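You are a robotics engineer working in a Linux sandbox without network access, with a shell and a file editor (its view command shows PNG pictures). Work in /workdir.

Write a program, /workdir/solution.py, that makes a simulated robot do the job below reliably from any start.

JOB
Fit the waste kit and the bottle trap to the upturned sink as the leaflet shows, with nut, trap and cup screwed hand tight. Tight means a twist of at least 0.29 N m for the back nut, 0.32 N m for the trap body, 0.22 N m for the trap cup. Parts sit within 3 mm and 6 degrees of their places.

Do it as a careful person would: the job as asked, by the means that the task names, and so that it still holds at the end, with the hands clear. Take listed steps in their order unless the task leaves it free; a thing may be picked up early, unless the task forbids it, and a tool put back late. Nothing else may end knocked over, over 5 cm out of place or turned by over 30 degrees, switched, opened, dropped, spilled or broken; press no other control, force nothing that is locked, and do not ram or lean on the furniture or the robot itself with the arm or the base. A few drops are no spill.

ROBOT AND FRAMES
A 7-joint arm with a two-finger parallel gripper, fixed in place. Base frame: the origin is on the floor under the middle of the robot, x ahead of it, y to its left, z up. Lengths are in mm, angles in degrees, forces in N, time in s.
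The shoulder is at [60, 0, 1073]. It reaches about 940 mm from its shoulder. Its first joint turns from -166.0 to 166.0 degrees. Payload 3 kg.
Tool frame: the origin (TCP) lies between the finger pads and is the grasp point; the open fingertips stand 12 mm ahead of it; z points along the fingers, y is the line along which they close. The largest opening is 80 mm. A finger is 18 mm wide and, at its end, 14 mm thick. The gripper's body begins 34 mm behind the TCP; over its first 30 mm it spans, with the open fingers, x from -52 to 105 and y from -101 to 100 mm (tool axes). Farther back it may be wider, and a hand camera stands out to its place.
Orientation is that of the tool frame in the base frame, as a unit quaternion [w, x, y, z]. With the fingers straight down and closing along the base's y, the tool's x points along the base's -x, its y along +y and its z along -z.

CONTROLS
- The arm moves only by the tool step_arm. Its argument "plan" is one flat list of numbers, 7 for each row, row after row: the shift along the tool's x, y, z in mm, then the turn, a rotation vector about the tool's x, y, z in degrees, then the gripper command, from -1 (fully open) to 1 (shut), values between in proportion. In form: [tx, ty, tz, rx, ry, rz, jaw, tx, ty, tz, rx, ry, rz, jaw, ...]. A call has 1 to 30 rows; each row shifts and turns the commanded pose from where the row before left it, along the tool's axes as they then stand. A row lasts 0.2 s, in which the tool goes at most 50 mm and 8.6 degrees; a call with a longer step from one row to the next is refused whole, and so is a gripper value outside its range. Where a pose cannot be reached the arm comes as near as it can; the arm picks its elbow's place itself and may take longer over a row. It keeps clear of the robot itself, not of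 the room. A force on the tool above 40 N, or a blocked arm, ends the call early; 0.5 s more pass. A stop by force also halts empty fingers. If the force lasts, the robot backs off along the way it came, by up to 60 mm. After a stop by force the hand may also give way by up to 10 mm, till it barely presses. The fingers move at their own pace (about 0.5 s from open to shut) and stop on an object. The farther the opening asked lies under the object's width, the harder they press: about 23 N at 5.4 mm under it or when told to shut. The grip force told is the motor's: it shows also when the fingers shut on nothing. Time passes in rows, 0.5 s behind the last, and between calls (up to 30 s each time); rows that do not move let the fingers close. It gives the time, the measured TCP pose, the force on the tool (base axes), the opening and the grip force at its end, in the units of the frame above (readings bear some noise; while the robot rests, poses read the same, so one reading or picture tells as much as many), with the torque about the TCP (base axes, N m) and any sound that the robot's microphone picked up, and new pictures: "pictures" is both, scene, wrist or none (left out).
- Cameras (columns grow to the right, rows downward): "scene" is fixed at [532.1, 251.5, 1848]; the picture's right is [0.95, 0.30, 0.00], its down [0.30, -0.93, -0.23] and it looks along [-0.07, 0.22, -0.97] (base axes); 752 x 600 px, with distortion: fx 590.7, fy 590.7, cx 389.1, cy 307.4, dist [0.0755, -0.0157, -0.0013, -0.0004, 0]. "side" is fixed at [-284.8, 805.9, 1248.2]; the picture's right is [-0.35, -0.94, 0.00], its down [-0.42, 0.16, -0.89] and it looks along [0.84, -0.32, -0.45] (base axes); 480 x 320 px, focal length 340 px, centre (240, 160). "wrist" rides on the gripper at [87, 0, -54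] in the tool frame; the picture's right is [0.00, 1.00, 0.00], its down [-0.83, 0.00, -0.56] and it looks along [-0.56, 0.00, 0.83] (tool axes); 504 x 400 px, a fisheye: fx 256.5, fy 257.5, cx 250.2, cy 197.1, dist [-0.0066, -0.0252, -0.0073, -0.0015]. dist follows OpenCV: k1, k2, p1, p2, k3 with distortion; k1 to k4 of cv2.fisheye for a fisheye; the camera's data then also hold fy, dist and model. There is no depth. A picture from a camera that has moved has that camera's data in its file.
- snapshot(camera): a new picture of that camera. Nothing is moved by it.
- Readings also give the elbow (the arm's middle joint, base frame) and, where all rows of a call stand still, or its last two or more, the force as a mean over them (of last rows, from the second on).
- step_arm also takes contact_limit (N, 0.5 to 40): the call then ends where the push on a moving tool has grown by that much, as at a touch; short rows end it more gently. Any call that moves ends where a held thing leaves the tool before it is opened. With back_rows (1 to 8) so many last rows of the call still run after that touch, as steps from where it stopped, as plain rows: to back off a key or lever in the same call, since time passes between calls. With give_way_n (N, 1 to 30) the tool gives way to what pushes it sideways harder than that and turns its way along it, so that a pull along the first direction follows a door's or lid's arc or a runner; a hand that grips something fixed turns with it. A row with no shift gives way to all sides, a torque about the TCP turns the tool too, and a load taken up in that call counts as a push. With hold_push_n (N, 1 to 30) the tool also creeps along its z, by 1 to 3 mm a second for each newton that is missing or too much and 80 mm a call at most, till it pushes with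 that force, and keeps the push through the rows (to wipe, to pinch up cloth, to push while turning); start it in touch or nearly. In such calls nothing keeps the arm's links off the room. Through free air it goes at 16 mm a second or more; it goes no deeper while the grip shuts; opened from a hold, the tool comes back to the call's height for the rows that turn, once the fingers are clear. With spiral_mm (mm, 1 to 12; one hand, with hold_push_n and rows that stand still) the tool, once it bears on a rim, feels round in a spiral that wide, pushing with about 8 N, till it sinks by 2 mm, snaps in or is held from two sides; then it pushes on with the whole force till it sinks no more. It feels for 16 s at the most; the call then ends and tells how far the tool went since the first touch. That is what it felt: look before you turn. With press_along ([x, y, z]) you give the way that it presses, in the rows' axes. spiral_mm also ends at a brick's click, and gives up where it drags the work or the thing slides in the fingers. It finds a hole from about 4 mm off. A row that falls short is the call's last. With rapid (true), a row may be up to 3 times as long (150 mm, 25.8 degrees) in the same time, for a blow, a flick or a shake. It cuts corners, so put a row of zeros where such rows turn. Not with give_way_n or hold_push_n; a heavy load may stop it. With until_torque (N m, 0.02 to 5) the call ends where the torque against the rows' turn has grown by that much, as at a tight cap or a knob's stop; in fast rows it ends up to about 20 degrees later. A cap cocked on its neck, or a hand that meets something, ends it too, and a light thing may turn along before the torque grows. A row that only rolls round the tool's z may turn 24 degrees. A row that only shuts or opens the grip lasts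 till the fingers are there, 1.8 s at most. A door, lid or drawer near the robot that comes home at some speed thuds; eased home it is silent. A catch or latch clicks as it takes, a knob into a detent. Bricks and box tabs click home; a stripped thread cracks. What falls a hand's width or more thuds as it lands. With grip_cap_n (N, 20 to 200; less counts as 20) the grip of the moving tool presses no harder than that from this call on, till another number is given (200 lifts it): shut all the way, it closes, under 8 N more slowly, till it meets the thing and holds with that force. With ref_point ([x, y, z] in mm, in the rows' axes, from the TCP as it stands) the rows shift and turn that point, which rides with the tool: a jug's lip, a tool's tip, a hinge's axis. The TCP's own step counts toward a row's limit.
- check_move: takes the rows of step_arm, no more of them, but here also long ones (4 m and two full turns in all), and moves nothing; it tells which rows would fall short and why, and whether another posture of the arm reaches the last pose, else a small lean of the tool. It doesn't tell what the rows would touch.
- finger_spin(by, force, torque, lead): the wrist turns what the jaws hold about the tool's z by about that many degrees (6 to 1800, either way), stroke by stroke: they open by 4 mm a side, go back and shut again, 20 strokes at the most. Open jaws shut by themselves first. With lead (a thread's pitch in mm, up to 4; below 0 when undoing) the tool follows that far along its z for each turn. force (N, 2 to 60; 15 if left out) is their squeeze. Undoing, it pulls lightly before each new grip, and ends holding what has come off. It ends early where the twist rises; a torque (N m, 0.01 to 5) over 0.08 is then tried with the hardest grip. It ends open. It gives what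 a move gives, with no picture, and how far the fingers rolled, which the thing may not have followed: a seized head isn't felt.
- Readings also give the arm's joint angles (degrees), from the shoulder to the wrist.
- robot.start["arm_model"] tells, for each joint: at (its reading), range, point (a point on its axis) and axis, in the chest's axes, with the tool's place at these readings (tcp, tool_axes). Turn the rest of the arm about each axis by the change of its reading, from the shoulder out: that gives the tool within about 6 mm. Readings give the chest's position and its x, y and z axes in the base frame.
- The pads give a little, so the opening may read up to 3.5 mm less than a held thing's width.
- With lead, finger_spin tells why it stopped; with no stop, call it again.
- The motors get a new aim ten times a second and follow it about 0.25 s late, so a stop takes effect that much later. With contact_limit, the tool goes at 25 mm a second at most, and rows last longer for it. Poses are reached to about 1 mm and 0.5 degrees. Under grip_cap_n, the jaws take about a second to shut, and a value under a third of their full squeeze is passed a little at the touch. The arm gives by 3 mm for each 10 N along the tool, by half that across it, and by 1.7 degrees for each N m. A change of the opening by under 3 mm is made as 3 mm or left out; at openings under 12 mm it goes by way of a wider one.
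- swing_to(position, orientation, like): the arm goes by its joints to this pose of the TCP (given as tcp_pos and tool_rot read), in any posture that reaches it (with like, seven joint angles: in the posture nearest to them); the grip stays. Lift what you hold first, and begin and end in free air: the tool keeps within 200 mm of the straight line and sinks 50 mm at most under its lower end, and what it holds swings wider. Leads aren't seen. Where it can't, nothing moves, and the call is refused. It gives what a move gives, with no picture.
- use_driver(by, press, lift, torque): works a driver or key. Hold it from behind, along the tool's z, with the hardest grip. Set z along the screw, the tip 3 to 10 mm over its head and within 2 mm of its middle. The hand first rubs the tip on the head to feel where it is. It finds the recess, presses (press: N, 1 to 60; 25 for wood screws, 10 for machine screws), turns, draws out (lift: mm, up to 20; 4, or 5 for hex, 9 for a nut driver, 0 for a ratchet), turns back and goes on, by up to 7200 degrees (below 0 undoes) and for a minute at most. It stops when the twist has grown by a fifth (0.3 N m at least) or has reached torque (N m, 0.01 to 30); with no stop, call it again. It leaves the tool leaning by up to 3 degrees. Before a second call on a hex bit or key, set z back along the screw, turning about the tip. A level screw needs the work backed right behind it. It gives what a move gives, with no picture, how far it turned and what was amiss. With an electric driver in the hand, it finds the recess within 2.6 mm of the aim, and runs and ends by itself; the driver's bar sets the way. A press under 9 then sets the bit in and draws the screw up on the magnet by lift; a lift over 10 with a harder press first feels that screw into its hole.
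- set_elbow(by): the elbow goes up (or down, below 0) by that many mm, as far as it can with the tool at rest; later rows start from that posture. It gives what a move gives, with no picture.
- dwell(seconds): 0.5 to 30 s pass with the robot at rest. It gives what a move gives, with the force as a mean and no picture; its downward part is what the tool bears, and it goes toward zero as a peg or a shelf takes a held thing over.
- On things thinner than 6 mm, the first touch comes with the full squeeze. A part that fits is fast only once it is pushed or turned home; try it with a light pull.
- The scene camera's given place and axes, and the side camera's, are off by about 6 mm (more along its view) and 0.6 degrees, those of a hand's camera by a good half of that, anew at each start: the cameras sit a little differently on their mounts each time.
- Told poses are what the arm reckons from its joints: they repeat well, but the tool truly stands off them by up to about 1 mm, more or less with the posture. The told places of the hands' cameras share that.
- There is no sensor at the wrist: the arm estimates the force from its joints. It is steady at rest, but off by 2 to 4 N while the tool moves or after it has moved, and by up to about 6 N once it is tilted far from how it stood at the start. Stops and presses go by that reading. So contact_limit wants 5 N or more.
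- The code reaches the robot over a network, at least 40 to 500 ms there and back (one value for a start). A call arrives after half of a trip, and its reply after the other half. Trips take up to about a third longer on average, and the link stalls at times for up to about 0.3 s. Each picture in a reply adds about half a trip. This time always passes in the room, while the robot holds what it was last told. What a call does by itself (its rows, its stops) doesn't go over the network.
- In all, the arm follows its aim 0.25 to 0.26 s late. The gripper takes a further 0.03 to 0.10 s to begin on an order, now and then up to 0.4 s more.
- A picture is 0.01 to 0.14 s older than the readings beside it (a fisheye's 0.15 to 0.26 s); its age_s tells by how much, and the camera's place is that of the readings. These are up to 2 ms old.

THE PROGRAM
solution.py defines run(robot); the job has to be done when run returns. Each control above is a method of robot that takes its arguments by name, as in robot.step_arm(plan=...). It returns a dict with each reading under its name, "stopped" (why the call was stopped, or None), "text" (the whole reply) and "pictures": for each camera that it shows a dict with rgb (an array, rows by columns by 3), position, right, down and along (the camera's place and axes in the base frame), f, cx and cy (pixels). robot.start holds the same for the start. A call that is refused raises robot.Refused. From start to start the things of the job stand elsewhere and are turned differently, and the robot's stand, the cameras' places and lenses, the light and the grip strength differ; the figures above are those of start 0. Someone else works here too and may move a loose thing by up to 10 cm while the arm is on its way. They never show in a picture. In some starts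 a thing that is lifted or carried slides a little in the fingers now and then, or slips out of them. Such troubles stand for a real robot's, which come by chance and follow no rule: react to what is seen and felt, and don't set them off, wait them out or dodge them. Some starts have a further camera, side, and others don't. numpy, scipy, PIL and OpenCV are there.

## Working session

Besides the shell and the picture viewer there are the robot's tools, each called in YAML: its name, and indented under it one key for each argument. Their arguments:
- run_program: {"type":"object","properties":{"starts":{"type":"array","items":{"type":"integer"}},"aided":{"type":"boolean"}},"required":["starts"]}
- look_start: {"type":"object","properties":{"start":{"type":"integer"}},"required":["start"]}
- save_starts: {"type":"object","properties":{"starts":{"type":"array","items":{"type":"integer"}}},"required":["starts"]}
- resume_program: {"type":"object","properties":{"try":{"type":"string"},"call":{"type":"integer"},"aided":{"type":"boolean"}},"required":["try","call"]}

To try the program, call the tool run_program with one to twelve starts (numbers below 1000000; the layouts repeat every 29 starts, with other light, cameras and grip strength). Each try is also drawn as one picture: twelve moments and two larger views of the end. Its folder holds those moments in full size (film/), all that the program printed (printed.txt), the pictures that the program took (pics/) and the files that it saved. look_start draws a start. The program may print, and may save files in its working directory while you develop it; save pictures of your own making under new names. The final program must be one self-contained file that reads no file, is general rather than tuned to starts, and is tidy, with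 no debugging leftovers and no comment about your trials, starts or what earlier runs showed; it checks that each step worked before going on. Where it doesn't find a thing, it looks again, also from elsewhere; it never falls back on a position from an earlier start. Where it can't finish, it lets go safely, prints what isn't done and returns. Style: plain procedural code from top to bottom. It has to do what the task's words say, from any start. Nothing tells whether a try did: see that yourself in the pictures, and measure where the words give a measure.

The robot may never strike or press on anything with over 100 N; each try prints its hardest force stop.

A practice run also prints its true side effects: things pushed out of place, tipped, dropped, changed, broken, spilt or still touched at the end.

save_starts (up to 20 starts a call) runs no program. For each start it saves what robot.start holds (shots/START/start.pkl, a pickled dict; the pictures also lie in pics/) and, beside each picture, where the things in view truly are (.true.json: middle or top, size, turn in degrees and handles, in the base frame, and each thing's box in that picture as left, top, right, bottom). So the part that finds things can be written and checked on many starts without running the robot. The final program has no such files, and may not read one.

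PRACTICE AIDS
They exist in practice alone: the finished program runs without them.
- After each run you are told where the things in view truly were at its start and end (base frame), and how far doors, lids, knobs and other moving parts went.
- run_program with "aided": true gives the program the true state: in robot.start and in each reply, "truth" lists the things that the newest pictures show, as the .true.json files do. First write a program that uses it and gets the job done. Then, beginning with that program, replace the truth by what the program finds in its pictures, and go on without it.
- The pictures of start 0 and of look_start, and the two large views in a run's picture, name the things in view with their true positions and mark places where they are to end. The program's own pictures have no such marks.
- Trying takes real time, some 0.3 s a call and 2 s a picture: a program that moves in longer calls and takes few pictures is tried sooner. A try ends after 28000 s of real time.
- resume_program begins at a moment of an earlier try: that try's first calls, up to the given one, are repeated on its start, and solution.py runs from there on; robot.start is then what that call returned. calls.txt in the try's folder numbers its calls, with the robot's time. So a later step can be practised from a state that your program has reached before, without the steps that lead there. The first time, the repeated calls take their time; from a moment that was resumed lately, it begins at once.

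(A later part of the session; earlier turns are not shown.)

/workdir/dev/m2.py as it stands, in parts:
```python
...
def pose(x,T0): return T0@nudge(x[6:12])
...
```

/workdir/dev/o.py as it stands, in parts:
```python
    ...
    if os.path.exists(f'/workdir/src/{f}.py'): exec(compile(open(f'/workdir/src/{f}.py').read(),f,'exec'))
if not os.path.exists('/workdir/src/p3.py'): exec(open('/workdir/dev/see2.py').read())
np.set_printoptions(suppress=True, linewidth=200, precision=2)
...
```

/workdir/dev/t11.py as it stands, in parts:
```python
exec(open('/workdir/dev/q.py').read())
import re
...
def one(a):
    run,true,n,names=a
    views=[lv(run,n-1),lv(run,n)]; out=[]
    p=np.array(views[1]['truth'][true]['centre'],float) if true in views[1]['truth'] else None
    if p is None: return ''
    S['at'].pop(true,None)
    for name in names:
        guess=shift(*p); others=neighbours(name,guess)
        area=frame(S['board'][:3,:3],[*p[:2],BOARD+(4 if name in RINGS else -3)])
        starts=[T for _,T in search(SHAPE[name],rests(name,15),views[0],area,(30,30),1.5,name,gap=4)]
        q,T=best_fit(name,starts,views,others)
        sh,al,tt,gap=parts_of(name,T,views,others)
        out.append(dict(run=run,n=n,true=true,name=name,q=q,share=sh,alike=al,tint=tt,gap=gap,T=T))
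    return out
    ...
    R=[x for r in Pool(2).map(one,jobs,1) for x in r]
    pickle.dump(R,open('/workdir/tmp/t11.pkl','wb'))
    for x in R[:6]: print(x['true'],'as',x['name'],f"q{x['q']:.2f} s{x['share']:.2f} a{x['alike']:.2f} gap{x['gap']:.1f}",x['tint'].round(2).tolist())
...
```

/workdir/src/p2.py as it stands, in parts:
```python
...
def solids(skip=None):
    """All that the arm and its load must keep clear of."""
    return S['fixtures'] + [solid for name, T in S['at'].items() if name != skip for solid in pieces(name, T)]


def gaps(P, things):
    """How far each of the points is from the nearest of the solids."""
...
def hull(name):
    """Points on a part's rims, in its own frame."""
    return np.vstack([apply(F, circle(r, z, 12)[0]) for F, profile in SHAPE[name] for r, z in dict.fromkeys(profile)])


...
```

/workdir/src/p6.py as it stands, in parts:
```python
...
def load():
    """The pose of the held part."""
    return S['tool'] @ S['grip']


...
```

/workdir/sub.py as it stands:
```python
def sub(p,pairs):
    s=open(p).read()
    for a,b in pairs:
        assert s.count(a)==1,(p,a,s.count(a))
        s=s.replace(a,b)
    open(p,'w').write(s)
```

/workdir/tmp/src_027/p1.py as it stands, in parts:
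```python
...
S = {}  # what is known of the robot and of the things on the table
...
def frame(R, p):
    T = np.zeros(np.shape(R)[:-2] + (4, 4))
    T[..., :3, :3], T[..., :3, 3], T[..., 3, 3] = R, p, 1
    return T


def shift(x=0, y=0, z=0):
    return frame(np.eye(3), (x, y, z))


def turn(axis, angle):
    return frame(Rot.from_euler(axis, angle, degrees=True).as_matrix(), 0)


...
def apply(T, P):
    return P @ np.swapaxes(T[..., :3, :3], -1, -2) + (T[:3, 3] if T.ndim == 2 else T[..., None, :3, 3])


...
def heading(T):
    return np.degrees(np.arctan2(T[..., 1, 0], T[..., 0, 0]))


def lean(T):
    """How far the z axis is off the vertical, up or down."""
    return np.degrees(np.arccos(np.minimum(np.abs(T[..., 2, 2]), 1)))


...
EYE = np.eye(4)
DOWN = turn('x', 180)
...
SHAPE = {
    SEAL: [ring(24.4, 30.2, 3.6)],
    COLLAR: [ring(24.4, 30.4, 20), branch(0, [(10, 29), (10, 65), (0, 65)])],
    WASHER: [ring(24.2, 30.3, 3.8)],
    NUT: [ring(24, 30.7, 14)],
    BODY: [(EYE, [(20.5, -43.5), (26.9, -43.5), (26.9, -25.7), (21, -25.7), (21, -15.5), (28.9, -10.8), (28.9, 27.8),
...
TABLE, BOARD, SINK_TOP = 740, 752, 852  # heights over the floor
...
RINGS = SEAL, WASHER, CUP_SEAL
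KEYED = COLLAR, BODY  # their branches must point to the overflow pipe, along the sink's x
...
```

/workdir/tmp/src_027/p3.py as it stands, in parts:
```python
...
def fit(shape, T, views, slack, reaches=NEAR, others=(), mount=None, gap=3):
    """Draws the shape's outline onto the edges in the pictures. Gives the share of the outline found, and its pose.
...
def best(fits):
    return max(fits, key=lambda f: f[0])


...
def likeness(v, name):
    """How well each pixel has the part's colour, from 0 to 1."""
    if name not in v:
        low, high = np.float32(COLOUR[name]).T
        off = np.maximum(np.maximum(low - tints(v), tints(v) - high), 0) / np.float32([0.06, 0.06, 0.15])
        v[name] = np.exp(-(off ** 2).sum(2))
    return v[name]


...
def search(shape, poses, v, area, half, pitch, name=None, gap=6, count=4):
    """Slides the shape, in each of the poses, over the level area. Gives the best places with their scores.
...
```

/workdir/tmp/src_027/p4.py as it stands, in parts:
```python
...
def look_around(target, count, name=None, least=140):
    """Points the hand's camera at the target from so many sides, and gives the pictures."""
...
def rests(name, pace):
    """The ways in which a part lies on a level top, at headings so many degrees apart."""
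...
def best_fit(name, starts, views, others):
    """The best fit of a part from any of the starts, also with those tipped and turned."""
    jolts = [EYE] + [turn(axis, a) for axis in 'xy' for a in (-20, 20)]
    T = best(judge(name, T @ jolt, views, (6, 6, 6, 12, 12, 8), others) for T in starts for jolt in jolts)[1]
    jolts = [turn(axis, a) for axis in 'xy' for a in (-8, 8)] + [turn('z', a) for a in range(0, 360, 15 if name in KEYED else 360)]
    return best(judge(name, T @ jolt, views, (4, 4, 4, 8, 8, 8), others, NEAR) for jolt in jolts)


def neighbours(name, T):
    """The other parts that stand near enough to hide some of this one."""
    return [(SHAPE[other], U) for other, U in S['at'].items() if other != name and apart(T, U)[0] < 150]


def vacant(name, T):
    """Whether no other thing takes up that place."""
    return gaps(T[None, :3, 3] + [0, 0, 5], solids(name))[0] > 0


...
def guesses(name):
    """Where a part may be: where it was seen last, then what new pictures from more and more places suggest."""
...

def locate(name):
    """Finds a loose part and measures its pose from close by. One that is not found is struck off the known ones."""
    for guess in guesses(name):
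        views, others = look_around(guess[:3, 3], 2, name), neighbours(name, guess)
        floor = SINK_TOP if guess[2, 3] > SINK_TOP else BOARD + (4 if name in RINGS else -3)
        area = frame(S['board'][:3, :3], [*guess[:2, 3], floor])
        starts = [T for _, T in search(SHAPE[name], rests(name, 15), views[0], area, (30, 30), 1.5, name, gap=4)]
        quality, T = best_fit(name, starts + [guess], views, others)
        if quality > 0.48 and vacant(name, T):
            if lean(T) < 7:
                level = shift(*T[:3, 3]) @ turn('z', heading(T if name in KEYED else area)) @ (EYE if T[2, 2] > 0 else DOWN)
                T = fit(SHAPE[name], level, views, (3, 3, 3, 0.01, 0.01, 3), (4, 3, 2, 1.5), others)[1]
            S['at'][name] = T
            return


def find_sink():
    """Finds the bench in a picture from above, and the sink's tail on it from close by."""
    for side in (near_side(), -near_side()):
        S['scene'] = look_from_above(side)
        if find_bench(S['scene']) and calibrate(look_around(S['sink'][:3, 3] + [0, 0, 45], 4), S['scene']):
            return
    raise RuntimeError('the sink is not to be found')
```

```bash
cd /workdir && grep -H "locate trap cup" runs/0[23]*/log.txt | python -c "
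import sys,re
for l in sys.stdin:
    m=re.search(r'err \[([^\]]*)\]',l)
    if m and max(abs(float(x)) for x in m.group(1).split())>8: print(l[:170].strip())"
python - <<'EOF'
import pickle,sys
sys.path.insert(0,'/workdir')
for x in pickle.load(open('/workdir/tmp/t11.pkl','rb')):
    if x['true']==x['name'] and x['q']<0.58: print(x['run'],x['n'],x['name'],round(x['q'],2),round(x['gap'],1))
from sub import sub
s=open('/workdir/src/p4.py').read()
a=s.index('def locate(name):'); b=s.index('def find_sink():')
s=s[:a]+'''def measure(name, guess, views):
    """Fits a loose part near the guess. Gives the fit's quality, less where nothing bears the part, and its pose."""
    others = neighbours(name, guess)
    floor = SINK_TOP if guess[2, 3] > SINK_TOP else BOARD + (4 if name in RINGS else -3)
    area = frame(S['board'][:3, :3], [*guess[:2, 3], floor])
    starts = [T for _, T in search(SHAPE[name], rests(name, 15), views[0], area, (30, 30), 1.5, name, gap=4)]
    quality, T = best_fit(name, starts + [guess], views, others)
    if lean(T) < 7:
        level = shift(*T[:3, 3]) @ turn('z', heading(T if name in KEYED else area)) @ (EYE if T[2, 2] > 0 else DOWN)
        T = fit(SHAPE[name], level, views, (3, 3, 3, 0.01, 0.01, 3), (4, 3, 2, 1.5), others)[1]
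    borne = abs(gaps(apply(T, hull(name)), solids(name)).min()) < 3
    return quality * (1 if borne else 0.65) * vacant(name, T), T


def locate(name):
    """Finds a loose part and measures its pose from close by. One that is not found is struck off the known ones."""
    fits = [(0, None)]
    for guess in guesses(name):
        fits.append(measure(name, guess, look_around(guess[:3, 3], 2, name)))
        if fits[-1][0] > 0.55:
            break
    quality, T = best(fits)
    if quality > 0.43:
        S['at'][name] = T


'''+s[b:]
open('/workdir/src/p4.py','w').write(s)
sub('/workdir/src/p3.py',[("np.float32([0.06, 0.06, 0.15])\n","np.float32([0.06, 0.06, 0.35 if v['hand'] else 0.15])  # the hand casts shadows\n")])
sub('/workdir/dev/t11.py',[("""        area=frame(S['board'][:3,:3],[*p[:2],BOARD+(4 if name in RINGS else -3)])
        starts=[T for _,T in search(SHAPE[name],rests(name,15),views[0],area,(30,30),1.5,name,gap=4)]
        q,T=best_fit(name,starts,views,others)
""","""        keep=S['at'].pop(name,None); q,T=measure(name,guess,views)
        if keep is not None: S['at'][name]=keep
""")])
EOF
time OMP_NUM_THREADS=1 timeout 570 python dev/t11.py 2
```

```text
runs/027_start125/log.txt:  1582 c527   locate trap cup q0.49 [511.8 857.9 782.5] h-127.6 l92.3 err [-235.2  671.9    9.5] y-126.0 t17 v145
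runs/027_start125/log.txt:  1785 c583   locate trap cup q0.52 [516.2 860.7 778.7] h-148.7 l103.3 err [-230.8  674.7    5.7] y-126.0 t17 v165
runs/027_start125/log.txt:  1849 c607   locate trap cup q0.64 [513.6 851.9 783.9] h-138.5 l97.5 err [-233.4  665.9   10.9] y-126.0 t17 v173
runs/027_start125/log.txt:  1912 c631   locate trap cup q0.6 [510.8 856.8 785. ] h-145.3 l106.3 err [-236.2  670.8   12. ] y-126.0 t17 v181
runs/027_start125/log.txt:  1975 c654   locate trap cup q0.63 [512.8 860.1 782.5] h-148.8 l103.5 err [-234.2  674.1    9.5] y-126.0 t17 v189
031_start140 9 overflow collar 0.46 -1.5
031_start140 29 overflow collar 0.53 -1.3
022_start116 7 rubber seal 0.58 -0.6
022_start116 13 back nut 0.31 -4.1
030_start130 9 overflow collar 0.55 -0.7
141
overflow collar as overflow collar q0.57 s0.67 a0.71 gap-1.0 [[-0.18, -0.14, -0.08], [-0.27, -0.22, -0.14], [-0.99, -0.09, 0.27]]
overflow collar as back nut q0.18 s0.34 a0.67 gap-3.8 [[-0.18, -0.13, -0.07], [-0.28, -0.2, -0.12], [-0.94, 0.03, 0.29]]
overflow collar as overflow collar q0.62 s0.68 a0.81 gap-0.4 [[-0.19, -0.16, -0.08], [-0.28, -0.24, -0.14], [-0.74, 0.01, 0.21]]
overflow collar as back nut q0.33 s0.56 a0.76 gap5.6 [[-0.19, -0.16, -0.09], [-0.28, -0.25, -0.15], [-0.69, 0.07, 0.21]]
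back nut as back nut q0.66 s0.77 a0.73 gap-0.2 [[-0.08, -0.07, -0.05], [-0.14, -0.11, -0.09], [-0.69, -0.28, -0.03]]
back nut as overflow collar q0.34 s0.58 a0.82 gap-5.3 [[-0.09, -0.08, -0.05], [-0.15, -0.13, -0.09], [-0.81, -0.59, -0.08]]
ck nut as ck nut 24 q [0.59 0.77 0.88] share [0.72 0.79 0.89] alike [0.68 0.94 1.  ] gap [-0.89 -0.29  0.2 ]
ck nut as collar 24 q [0.17 0.27 0.44] share [0.36 0.55 0.61] alike [0.29 0.6  0.82] gap [-12.08  -5.3   -0.74]
ck nut as ap cup 23 q [0.1  0.18 0.37] share [0.22 0.33 0.56] alike [0.29 0.68 0.94] gap [-28.65  -2.15   5.97]
p tube as p tube 23 q [0.79 0.9  0.97] share [0.78 0.91 0.97] alike [0.91 0.99 1.  ] gap [-0.39 -0.06  0.45]
collar as ck nut 25 q [0.18 0.37 0.44] share [0.34 0.61 0.69] alike [0.46 0.79 0.96] gap [-4.01  5.1   5.64]
collar as collar 25 q [0.57 0.71 0.79] share [0.63 0.75 0.8 ] alike [0.7  0.92 0.99] gap [-1.06 -0.55  0.2 ]
collar as r seal 23 q [0.13 0.17 0.33] share [0.3  0.38 0.73] alike [0.13 0.45 0.77] gap [-4.03  4.64 16.33]
r seal as collar 23 q [0.08 0.16 0.22] share [0.25 0.49 0.56] alike [0.06 0.11 0.25] gap [-8.63 -2.74 -2.55]
r seal as r seal 23 q [0.67 0.72 0.82] share [0.67 0.72 0.8 ] alike [0.94 0.99 1.  ] gap [-0.83 -0.48 -0.11]
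p body as ck nut 23 q [0.14 0.19 0.4 ] share [0.23 0.3  0.45] alike [0.72 0.89 0.97] gap [-5.96 -2.98 22.21]
p body as p body 23 q [0.66 0.72 0.8 ] share [0.69 0.73 0.81] alike [0.9  0.97 0.99] gap [-1.15 -0.07  0.68]
p body as ap cup 23 q [0.29 0.41 0.6 ] share [0.38 0.52 0.64] alike [0.81 0.93 0.99] gap [-5.93 -2.17  5.86]
ap cup as ck nut 23 q [0.18 0.22 0.31] share [0.23 0.31 0.36] alike [0.89 0.99 1.  ] gap [-5.93 -0.36 29.94]
ap cup as p body 23 q [0.13 0.18 0.3 ] share [0.19 0.26 0.31] alike [0.67 0.82 0.94] gap [-5.96 -3.76 -0.21]
ap cup as ap cup 23 q [0.65 0.73 0.81] share [0.65 0.73 0.8 ] alike [0.89 0.99 1.  ] gap [-0.09  0.54  1.24]
real	4m35.949s
user	9m1.732s
sys	0m2.041s
```

```bash
cd /workdir && ls && cat mk.sh && wc -l src/*
```

```text
dev
mk.sh
pics
runs
shots
solution.py
src
start0
sub.py
tmp
tools_m.py
#!/bin/sh
cd /workdir
cat src/p1.py src/p2.py src/p3.py src/p4.py src/p5.py src/p6.py > solution.py
[ "$1" = final ] || cat dev/hooks.py >> solution.py
[ -n "$2" ] && cat $2 >> solution.py
python -m pyflakes solution.py 2>/dev/null | grep -v redefinition; python -c "compile(open('solution.py').read(),'s','exec')"; wc -l solution.py
  122 src/p1.py
  211 src/p2.py
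  274 src/p3.py
  187 src/p4.py
  118 src/p5.py
  434 src/p6.py
 1346 total
```

```bash
cd /workdir && cat src/p1* src/p2*
```

```text
"""Fits the waste kit and the bottle trap to the upturned sink, in the leaflet's order.

Lengths are in mm and angles in degrees. A pose is a 4 x 4 frame in the base frame. The parts are
found by drawing their known outlines onto the edges in the pictures.
"""
import cv2
import numpy as np
from numpy.linalg import inv, norm
from scipy.spatial.transform import Rotation as Rot

S = {}  # what is known of the robot and of the things on the table


# ---------------------------------------------------------------- frames

def unit(v):
    return np.asarray(v, float) / (norm(v, axis=-1, keepdims=True) + 1e-12)


def frame(R, p):
    T = np.zeros(np.shape(R)[:-2] + (4, 4))
    T[..., :3, :3], T[..., :3, 3], T[..., 3, 3] = R, p, 1
    return T


def shift(x=0, y=0, z=0):
    return frame(np.eye(3), (x, y, z))


def turn(axis, angle):
    return frame(Rot.from_euler(axis, angle, degrees=True).as_matrix(), 0)


def nudge(d):
    """The frame of a shift d[:3] and a turn d[3:]."""
    return frame(Rot.from_rotvec(np.radians(d[3:])).as_matrix(), d[:3])


def shifted(T, d):
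    """The pose T shifted by d[:3] and turned about its own middle by d[3:], along the base's axes."""
    return frame(nudge(d)[:3, :3] @ T[:3, :3], T[:3, 3] + d[:3])


def apply(T, P):
    return P @ np.swapaxes(T[..., :3, :3], -1, -2) + (T[:3, 3] if T.ndim == 2 else T[..., None, :3, 3])


def apart(A, B):
    """The distance and the angle between two poses."""
    return norm(A[:3, 3] - B[:3, 3]), np.degrees(Rot.from_matrix(A[:3, :3].T @ B[:3, :3]).magnitude())


def heading(T):
    return np.degrees(np.arctan2(T[..., 1, 0], T[..., 0, 0]))


def lean(T):
    """How far the z axis is off the vertical, up or down."""
    return np.degrees(np.arccos(np.minimum(np.abs(T[..., 2, 2]), 1)))


def wrap(angle):
    return (angle + 180) % 360 - 180


EYE = np.eye(4)
DOWN = turn('x', 180)


# ---------------------------------------------------------------- the things

def ring(inner, outer, height):
    return EYE, [(inner, -height / 2), (outer, -height / 2), (outer, height / 2), (inner, height / 2), (inner, -height / 2)]


def branch(z, profile):
    return shift(z=z) @ turn('y', 90), profile


def rectangle(x0, x1, y0, y1, z=0, corner=0):
    """The four sides as wires, each short of the corners by so much."""
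    return ([(None, [(x0 + corner, y, z), (x1 - corner, y, z)]) for y in (y0, y1)]
            + [(None, [(x, y0 + corner, z), (x, y1 - corner, z)]) for x in (x0, x1)])


def moved(shape, T):
    return [(None, apply(T, np.array(data, float))) if F is None else (T @ F, data) for F, data in shape]


SEAL, COLLAR, WASHER, NUT, BODY, TUBE, CUP_SEAL, CUP = PARTS = (
    'rubber seal', 'overflow collar', 'slip washer', 'back nut', 'trap body', 'dip tube', 'cup seal', 'trap cup')

# A shape is a list of turned pieces (the frame of the axis, a profile of radii and heights) and wires (None, two ends).
TAIL = [(EYE, [(43.6, 0), (35.6, 7), (23.4, 7), (23.4, 50.8), (19.8, 50.8), (19.8, 67), (16.6, 67), (16.6, 0)])]
PAD = rectangle(-125, -60, -40, 40)
SINK = TAIL + PAD + rectangle(-185, 185, -114, 114, -98, 25)
PLANK = rectangle(-440, 440, -160, 160)
SHEET = rectangle(-210, 210, 0, 297)
SHAPE = {
    SEAL: [ring(24.4, 30.2, 3.6)],
    COLLAR: [ring(24.4, 30.4, 20), branch(0, [(10, 29), (10, 65), (0, 65)])],
    WASHER: [ring(24.2, 30.3, 3.8)],
    NUT: [ring(24, 30.7, 14)],
    BODY: [(EYE, [(20.5, -43.5), (26.9, -43.5), (26.9, -25.7), (21, -25.7), (21, -15.5), (28.9, -10.8), (28.9, 27.8),
                  (30.8, 27.8), (30.8, 31.7), (26, 31.7), (26, 43.5), (23.8, 43.5), (20.5, -43.5)]),
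           branch(8.1, [(18.5, 24), (18.5, 45.6), (22.1, 45.6), (22.1, 61.5), (17.6, 61.5), (17.6, 24)])],
    TUBE: [ring(14, 16.4, 75)],
    CUP_SEAL: [ring(27.6, 30.5, 3.2)],
    CUP: [(EYE, [(27, -25), (31.2, -25), (30, 18.5), (23, 25), (0, 25)])],
}

# A colour is three ranges: red over green, green over blue and brightness, as logarithms taken against the board's wood.
COLOUR = dict.fromkeys(PARTS, ((-0.19, -0.02), (-0.27, -0.07), (-0.3, 1)))
COLOUR[SEAL] = (-0.2, 0.12), (-0.3, 0.12), (-3, -0.8)
COLOUR[COLLAR] = (-0.2, -0.04), (-0.3, -0.12), (-0.9, 0.05)
COLOUR[WASHER] = (-0.8, -0.2), (-1.2, -0.33), (-1.5, 0.1)
COLOUR[CUP_SEAL] = (0.2, 1.5), (-0.2, 0.4), (-2, -0.3)
TABLE, BOARD, SINK_TOP = 740, 752, 852  # heights over the floor
SEAT = dict(zip(PARTS, (9, 21, 33, 42, 94.5, 122.5, 128, 155)))  # the fitted parts' middles, over the sink's top
RINGS = SEAL, WASHER, CUP_SEAL
KEYED = COLLAR, BODY  # their branches must point to the overflow pipe, along the sink's x
RAILS = {SEAL: (-250, -60), WASHER: (-250, 40), CUP_SEAL: (260, -60)}  # on the board


# ---------------------------------------------------------------- reach and clearance

def learn_arm(start):
    model, chest, axes = start['arm_model'], np.array(start['chest position']), np.array(start['chest axes'])
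    S['zero'], S['range'] = np.array(model['at']), np.array(model['range']).T
    S['axes'], S['points'] = unit(np.array(model['axis']) @ axes), np.array(model['point']) @ axes + chest
    S['flange'] = frame(Rot.from_matrix((np.array(model['tool_axes']) @ axes).T).as_matrix(), model['tcp'] @ axes + chest)


def forward(Q):
    """The tool's poses, the joints' axes and the joints' points in the postures Q."""
    R, t = np.tile(np.eye(3), (len(Q), 1, 1)), np.zeros((len(Q), 3))
    axes, points = [], []
    for axis, point, angle in zip(S['axes'], S['points'], np.radians(Q - S['zero']).T):
        axes.append(R @ axis)
        points.append(R @ point + t)
        K = np.cross(np.eye(3), axis)
        R = R @ (np.eye(3) + np.sin(angle)[:, None, None] * K + (1 - np.cos(angle))[:, None, None] * (K @ K))
        t = points[-1] - R @ point
    return frame(R, t) @ S['flange'], np.stack(axes, 1), np.stack(points, 1)


def postures(T):
    """Elbow-up postures for the tool poses T, and by how many degrees each stays inside the useful joint ranges."""
    goal, along = T[:, :3, 3], T[:, :3, 2]
    wrist = goal - 200 * along - S['points'][0]
    Q = np.tile([0.0, 35, 0, 95, 0, 65, 0], (len(T), 1))
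    Q[:, 0] = np.degrees(np.arctan2(wrist[:, 1], wrist[:, 0]))
    ease = np.array([1, 1, 0.3, 1, 1, 1])
    for _ in range(22):
        F, axes, points = forward(Q)
        miss = np.c_[goal - F[:, :3, 3], 300 * (along - F[:, :3, 2])]
        J = np.concatenate([np.cross(axes, F[:, None, :3, 3] - points), 300 * np.cross(axes, F[:, None, :3, 2])], 2)
        J = J[:, :6] * ease[:, None]
        step = np.degrees(np.linalg.solve(J @ J.swapaxes(1, 2) + 200 * np.eye(6), J @ miss[..., None])[..., 0]) * ease
        Q[:, :6] += step / np.maximum(1, np.abs(step).max(1, keepdims=True) / 20)
    roll = np.degrees(np.arctan2((T[:, :3, 0] * F[:, :3, 1]).sum(1), (T[:, :3, 0] * F[:, :3, 0]).sum(1)))
    low, high = S['range'] + [[0, 0, 0, 30, 0, 0, 10], [0, 0, 0, -10, 0, -4, -10]]
    middle = (low[6] + high[6]) / 2
    Q[:, 6] = wrap(roll - middle) + middle
    return Q, np.where(norm(miss, axis=1) < 2, np.minimum(Q - low, high - Q).min(1), -99)


def pieces(name, T):
    """A part's pieces as solids: pose, half sizes and corner radius."""
    for F, profile in SHAPE[name]:
        r, z = np.array(profile).T
        yield T @ F @ shift(z=(z.max() + z.min()) / 2), (r.max(), r.max(), np.ptp(z) / 2), r.max()


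def fixtures():
    """The table, the board with its rails, the sink with its pipe, and the leaflet, as solids."""
    board, sink, leaflet = S['board'], S['sink'], S['leaflet']
    rails = [(board @ shift(u, v + side, 4), (33, 3, 4), 0) for u, v in RAILS.values() for side in (-17, 17)]
    return [(board @ shift(0, 200, -62), (800, 420, 50), 0),
            (board @ shift(z=-6), (440, 160, 6), 0),
            (sink @ shift(z=-99), (186, 114, 2), 10),
            (sink @ shift(z=-50), (163, 91, 50), 35),
            (sink @ shift(z=33), (24, 24, 34), 24),
            (sink @ shift(110, 0, 16), (80, 17, 17), 0),
            (sink @ shift(178, 0, -30), (15, 13, 55), 0),
            (leaflet @ shift(0, 150, -60), (215, 150, 62), 0), *rails]


def solids(skip=None):
    """All that the arm and its load must keep clear of."""
    return S['fixtures'] + [solid for name, T in S['at'].items() if name != skip for solid in pieces(name, T)]


def gaps(P, things):
    """How far each of the points is from the nearest of the solids."""
    best = np.full(P.shape[:-1], np.inf)
    for T, half, r in things:
        q = np.abs((P - T[:3, 3]) @ T[:3, :3]) - half
        x, y, z = q[..., 0] + r, q[..., 1] + r, q[..., 2]
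        side = np.hypot(np.maximum(x, 0), np.maximum(y, 0)) + np.minimum(np.maximum(x, y), 0) - r
        best = np.minimum(best, np.hypot(np.maximum(side, 0), np.maximum(z, 0)) + np.minimum(np.maximum(side, z), 0))
    return best


def hand_balls(opening):
    """Balls (x, y, z, radius) in the tool frame that cover the fingers, the hand and its camera, with their margins."""
    half = opening / 2
    balls = [(x, s * (half + y), z, r) for s in (1, -1) for x in (-9, 0, 9)
             for y, z, r in ((0, 12, 0), (14, 12, 0), (0, 0, 0), (15, -2, 1), (19, -14, 3), (24, -28, 4))]
    balls += [(x, y, z, 5) for y in np.linspace(-101, 101, 11) for x, z in ((-24, -34), (0, -34), (24, -34), (-32, -75), (32, -75))]
    balls += [(x, y, z, 6) for y in (-25, 25) for x, z in ((-50, -45), (62, -38), (102, -40), (105, -85))]
    balls += [(0, y, -105, 42) for y in (-65, 65)] + [(0, 0, z, 66) for z in (-135, -200, -250)] + [(70, 0, -110, 40)]
    return np.array(balls, float)


def hull(name):
    """Points on a part's rims, in its own frame."""
    return np.vstack([apply(F, circle(r, z, 12)[0]) for F, profile in SHAPE[name] for r, z in dict.fromkeys(profile)])


def clearance(T, Q, opening, things, tips=1):
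    """The least gap between the arm and the solids, for each of the tool poses T with its posture.

    The gaps at the fingers' ends count tips times.
    """
    balls, points = hand_balls(opening), forward(Q)[2]
    forearm = np.stack([points[:, 4] + k * (points[:, 3] - points[:, 4]) for k in (0, 0.25, 0.5, 1)], 1)
    room = gaps(np.concatenate([apply(T, balls[:, :3]), forearm], 1), things) - np.r_[balls[:, 3], 85, 90, 85, 85]
    return (room * np.r_[np.where(balls[:, 2] > -5, tips, 1), 1, 1, 1, 1]).min(1)


# ---------------------------------------------------------------- moving

SHORT = 'the arm fell short'


def note(reply):
    w, x, y, z = reply['tool_rot']
    S['reply'], S['opening'] = reply, reply['gripper_width']
    S['knocks'] += 'passed its limit' in (reply.get('stopped') or '')
    S['tool'] = frame(Rot.from_quat([x, y, z, w]).as_matrix(), reply['tcp_pos'])
    return reply


def step(rows, **options):
    plan = [float(x) for row in rows for x in (*row, S['jaw'])]
    return note(S['robot'].step_arm(plan=plan, **options))


def jaws(opening):
    S['jaw'] = 1 - opening / 40
    step([np.zeros(6)])


def follow(poses, mm=30, degrees=7, **options):
    """Moves the tool in straight lines through the poses. Tells why it stopped on the way, or None."""
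    rows, ends, A = [], [], S['tool']
    for B in poses:
        D = inv(A) @ B
        d = np.r_[D[:3, 3], np.degrees(Rot.from_matrix(D[:3, :3]).as_rotvec())]
        n = int(max(norm(d[:3]) / mm, norm(d[3:]) / degrees)) + 1
        for i in range(n):
            rows.append(np.r_[d[:3] @ nudge(d * i / n)[:3, :3], d[3:]] / n)
            ends.append(A @ nudge(d * (i + 1) / n))
        A = B
    for i in range(0, len(rows), 30):
        if step(rows[i:i + 30], **options)['stopped']:
            return S['reply']['stopped']
        distance, angle = apart(S['tool'], ends[:i + 30][-1])
        if distance > 6 or angle > 4:
            return SHORT
    return None


def move(*poses, **options):
    why = follow(poses, **options)
    if why:
        raise RuntimeError(why)


def draw_back(T):
    """Backs away to a pose. After a hard push the first move only takes the strain off the arm."""
    for _ in range(3):
        if follow([T], mm=12) != SHORT:
            return


def settle(T):
    """Takes out the last millimetre of a move in free air."""
    for _ in range(3):
        distance, angle = apart(S['tool'], T)
        if distance > 0.45 or angle > 0.5:
            move(T, mm=10)


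def raised(T, height):
    """The pose T brought up to that height, and drawn in a little where the arm is stretched."""
    up = max(0, height - T[2, 3])
    out = (T[:3, 3] - S['points'][0]) * [1, 1, 0]
    return shifted(T, np.r_[[0, 0, up] - unit(out) * np.clip(norm(out) - 740, 0, 0.3 * up), 0, 0, 0])


def route(goal):
    """The lowest way to a pose that clears all things: up, across by the joints, and down."""
    name, now = S['held'], np.array(S['reply']['joint angles'])
    for height in range(int(min(S['tool'][2, 3], goal[2, 3])), 1300, 25):
        ends = np.array([raised(S['tool'], height), raised(goal, height)])
        a, b = postures(ends)[0]
        a[6] = now[6] + wrap(a[6] - now[6])
        distance, angle = apart(*ends)
        Q = np.linspace(a, b, int(max(distance / 20, np.abs(b - a).max() / 6)) + 2)
        way = forward(Q)[0]
        way[[0, -1]] = ends
        hop = distance < 60 and angle < 25
        things = solids(name) + ([] if hop else [(shift(z=BOARD), (2000, 2000, 85), 0)])  # loose parts may stand anywhere
        room = clearance(way, Q, S['opening'], things)
        if name:
            room = np.minimum(room, gaps(apply(way @ S['grip'], hull(name)), things).min(1))
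        if room.min() > 18 or (hop and room.min() > min(room[0], room[-1]) - 2 > 3):
            break
    last = np.linspace(way[-1], goal, int(apart(way[-1], goal)[0] / 15) + 2)
    return [*way, *last[1:]]


def travel(goal):
    """Goes to a pose in free air, and keeps the elbow up."""
    why = follow(route(goal))
    if why == SHORT or abs(S['reply']['joint angles'][2]) > 20 > lean(goal) and not why:
        note(S['robot'].set_elbow(by=100))
    if why == SHORT:
        why = follow(route(goal))
    if why:
        raise RuntimeError(why)
```

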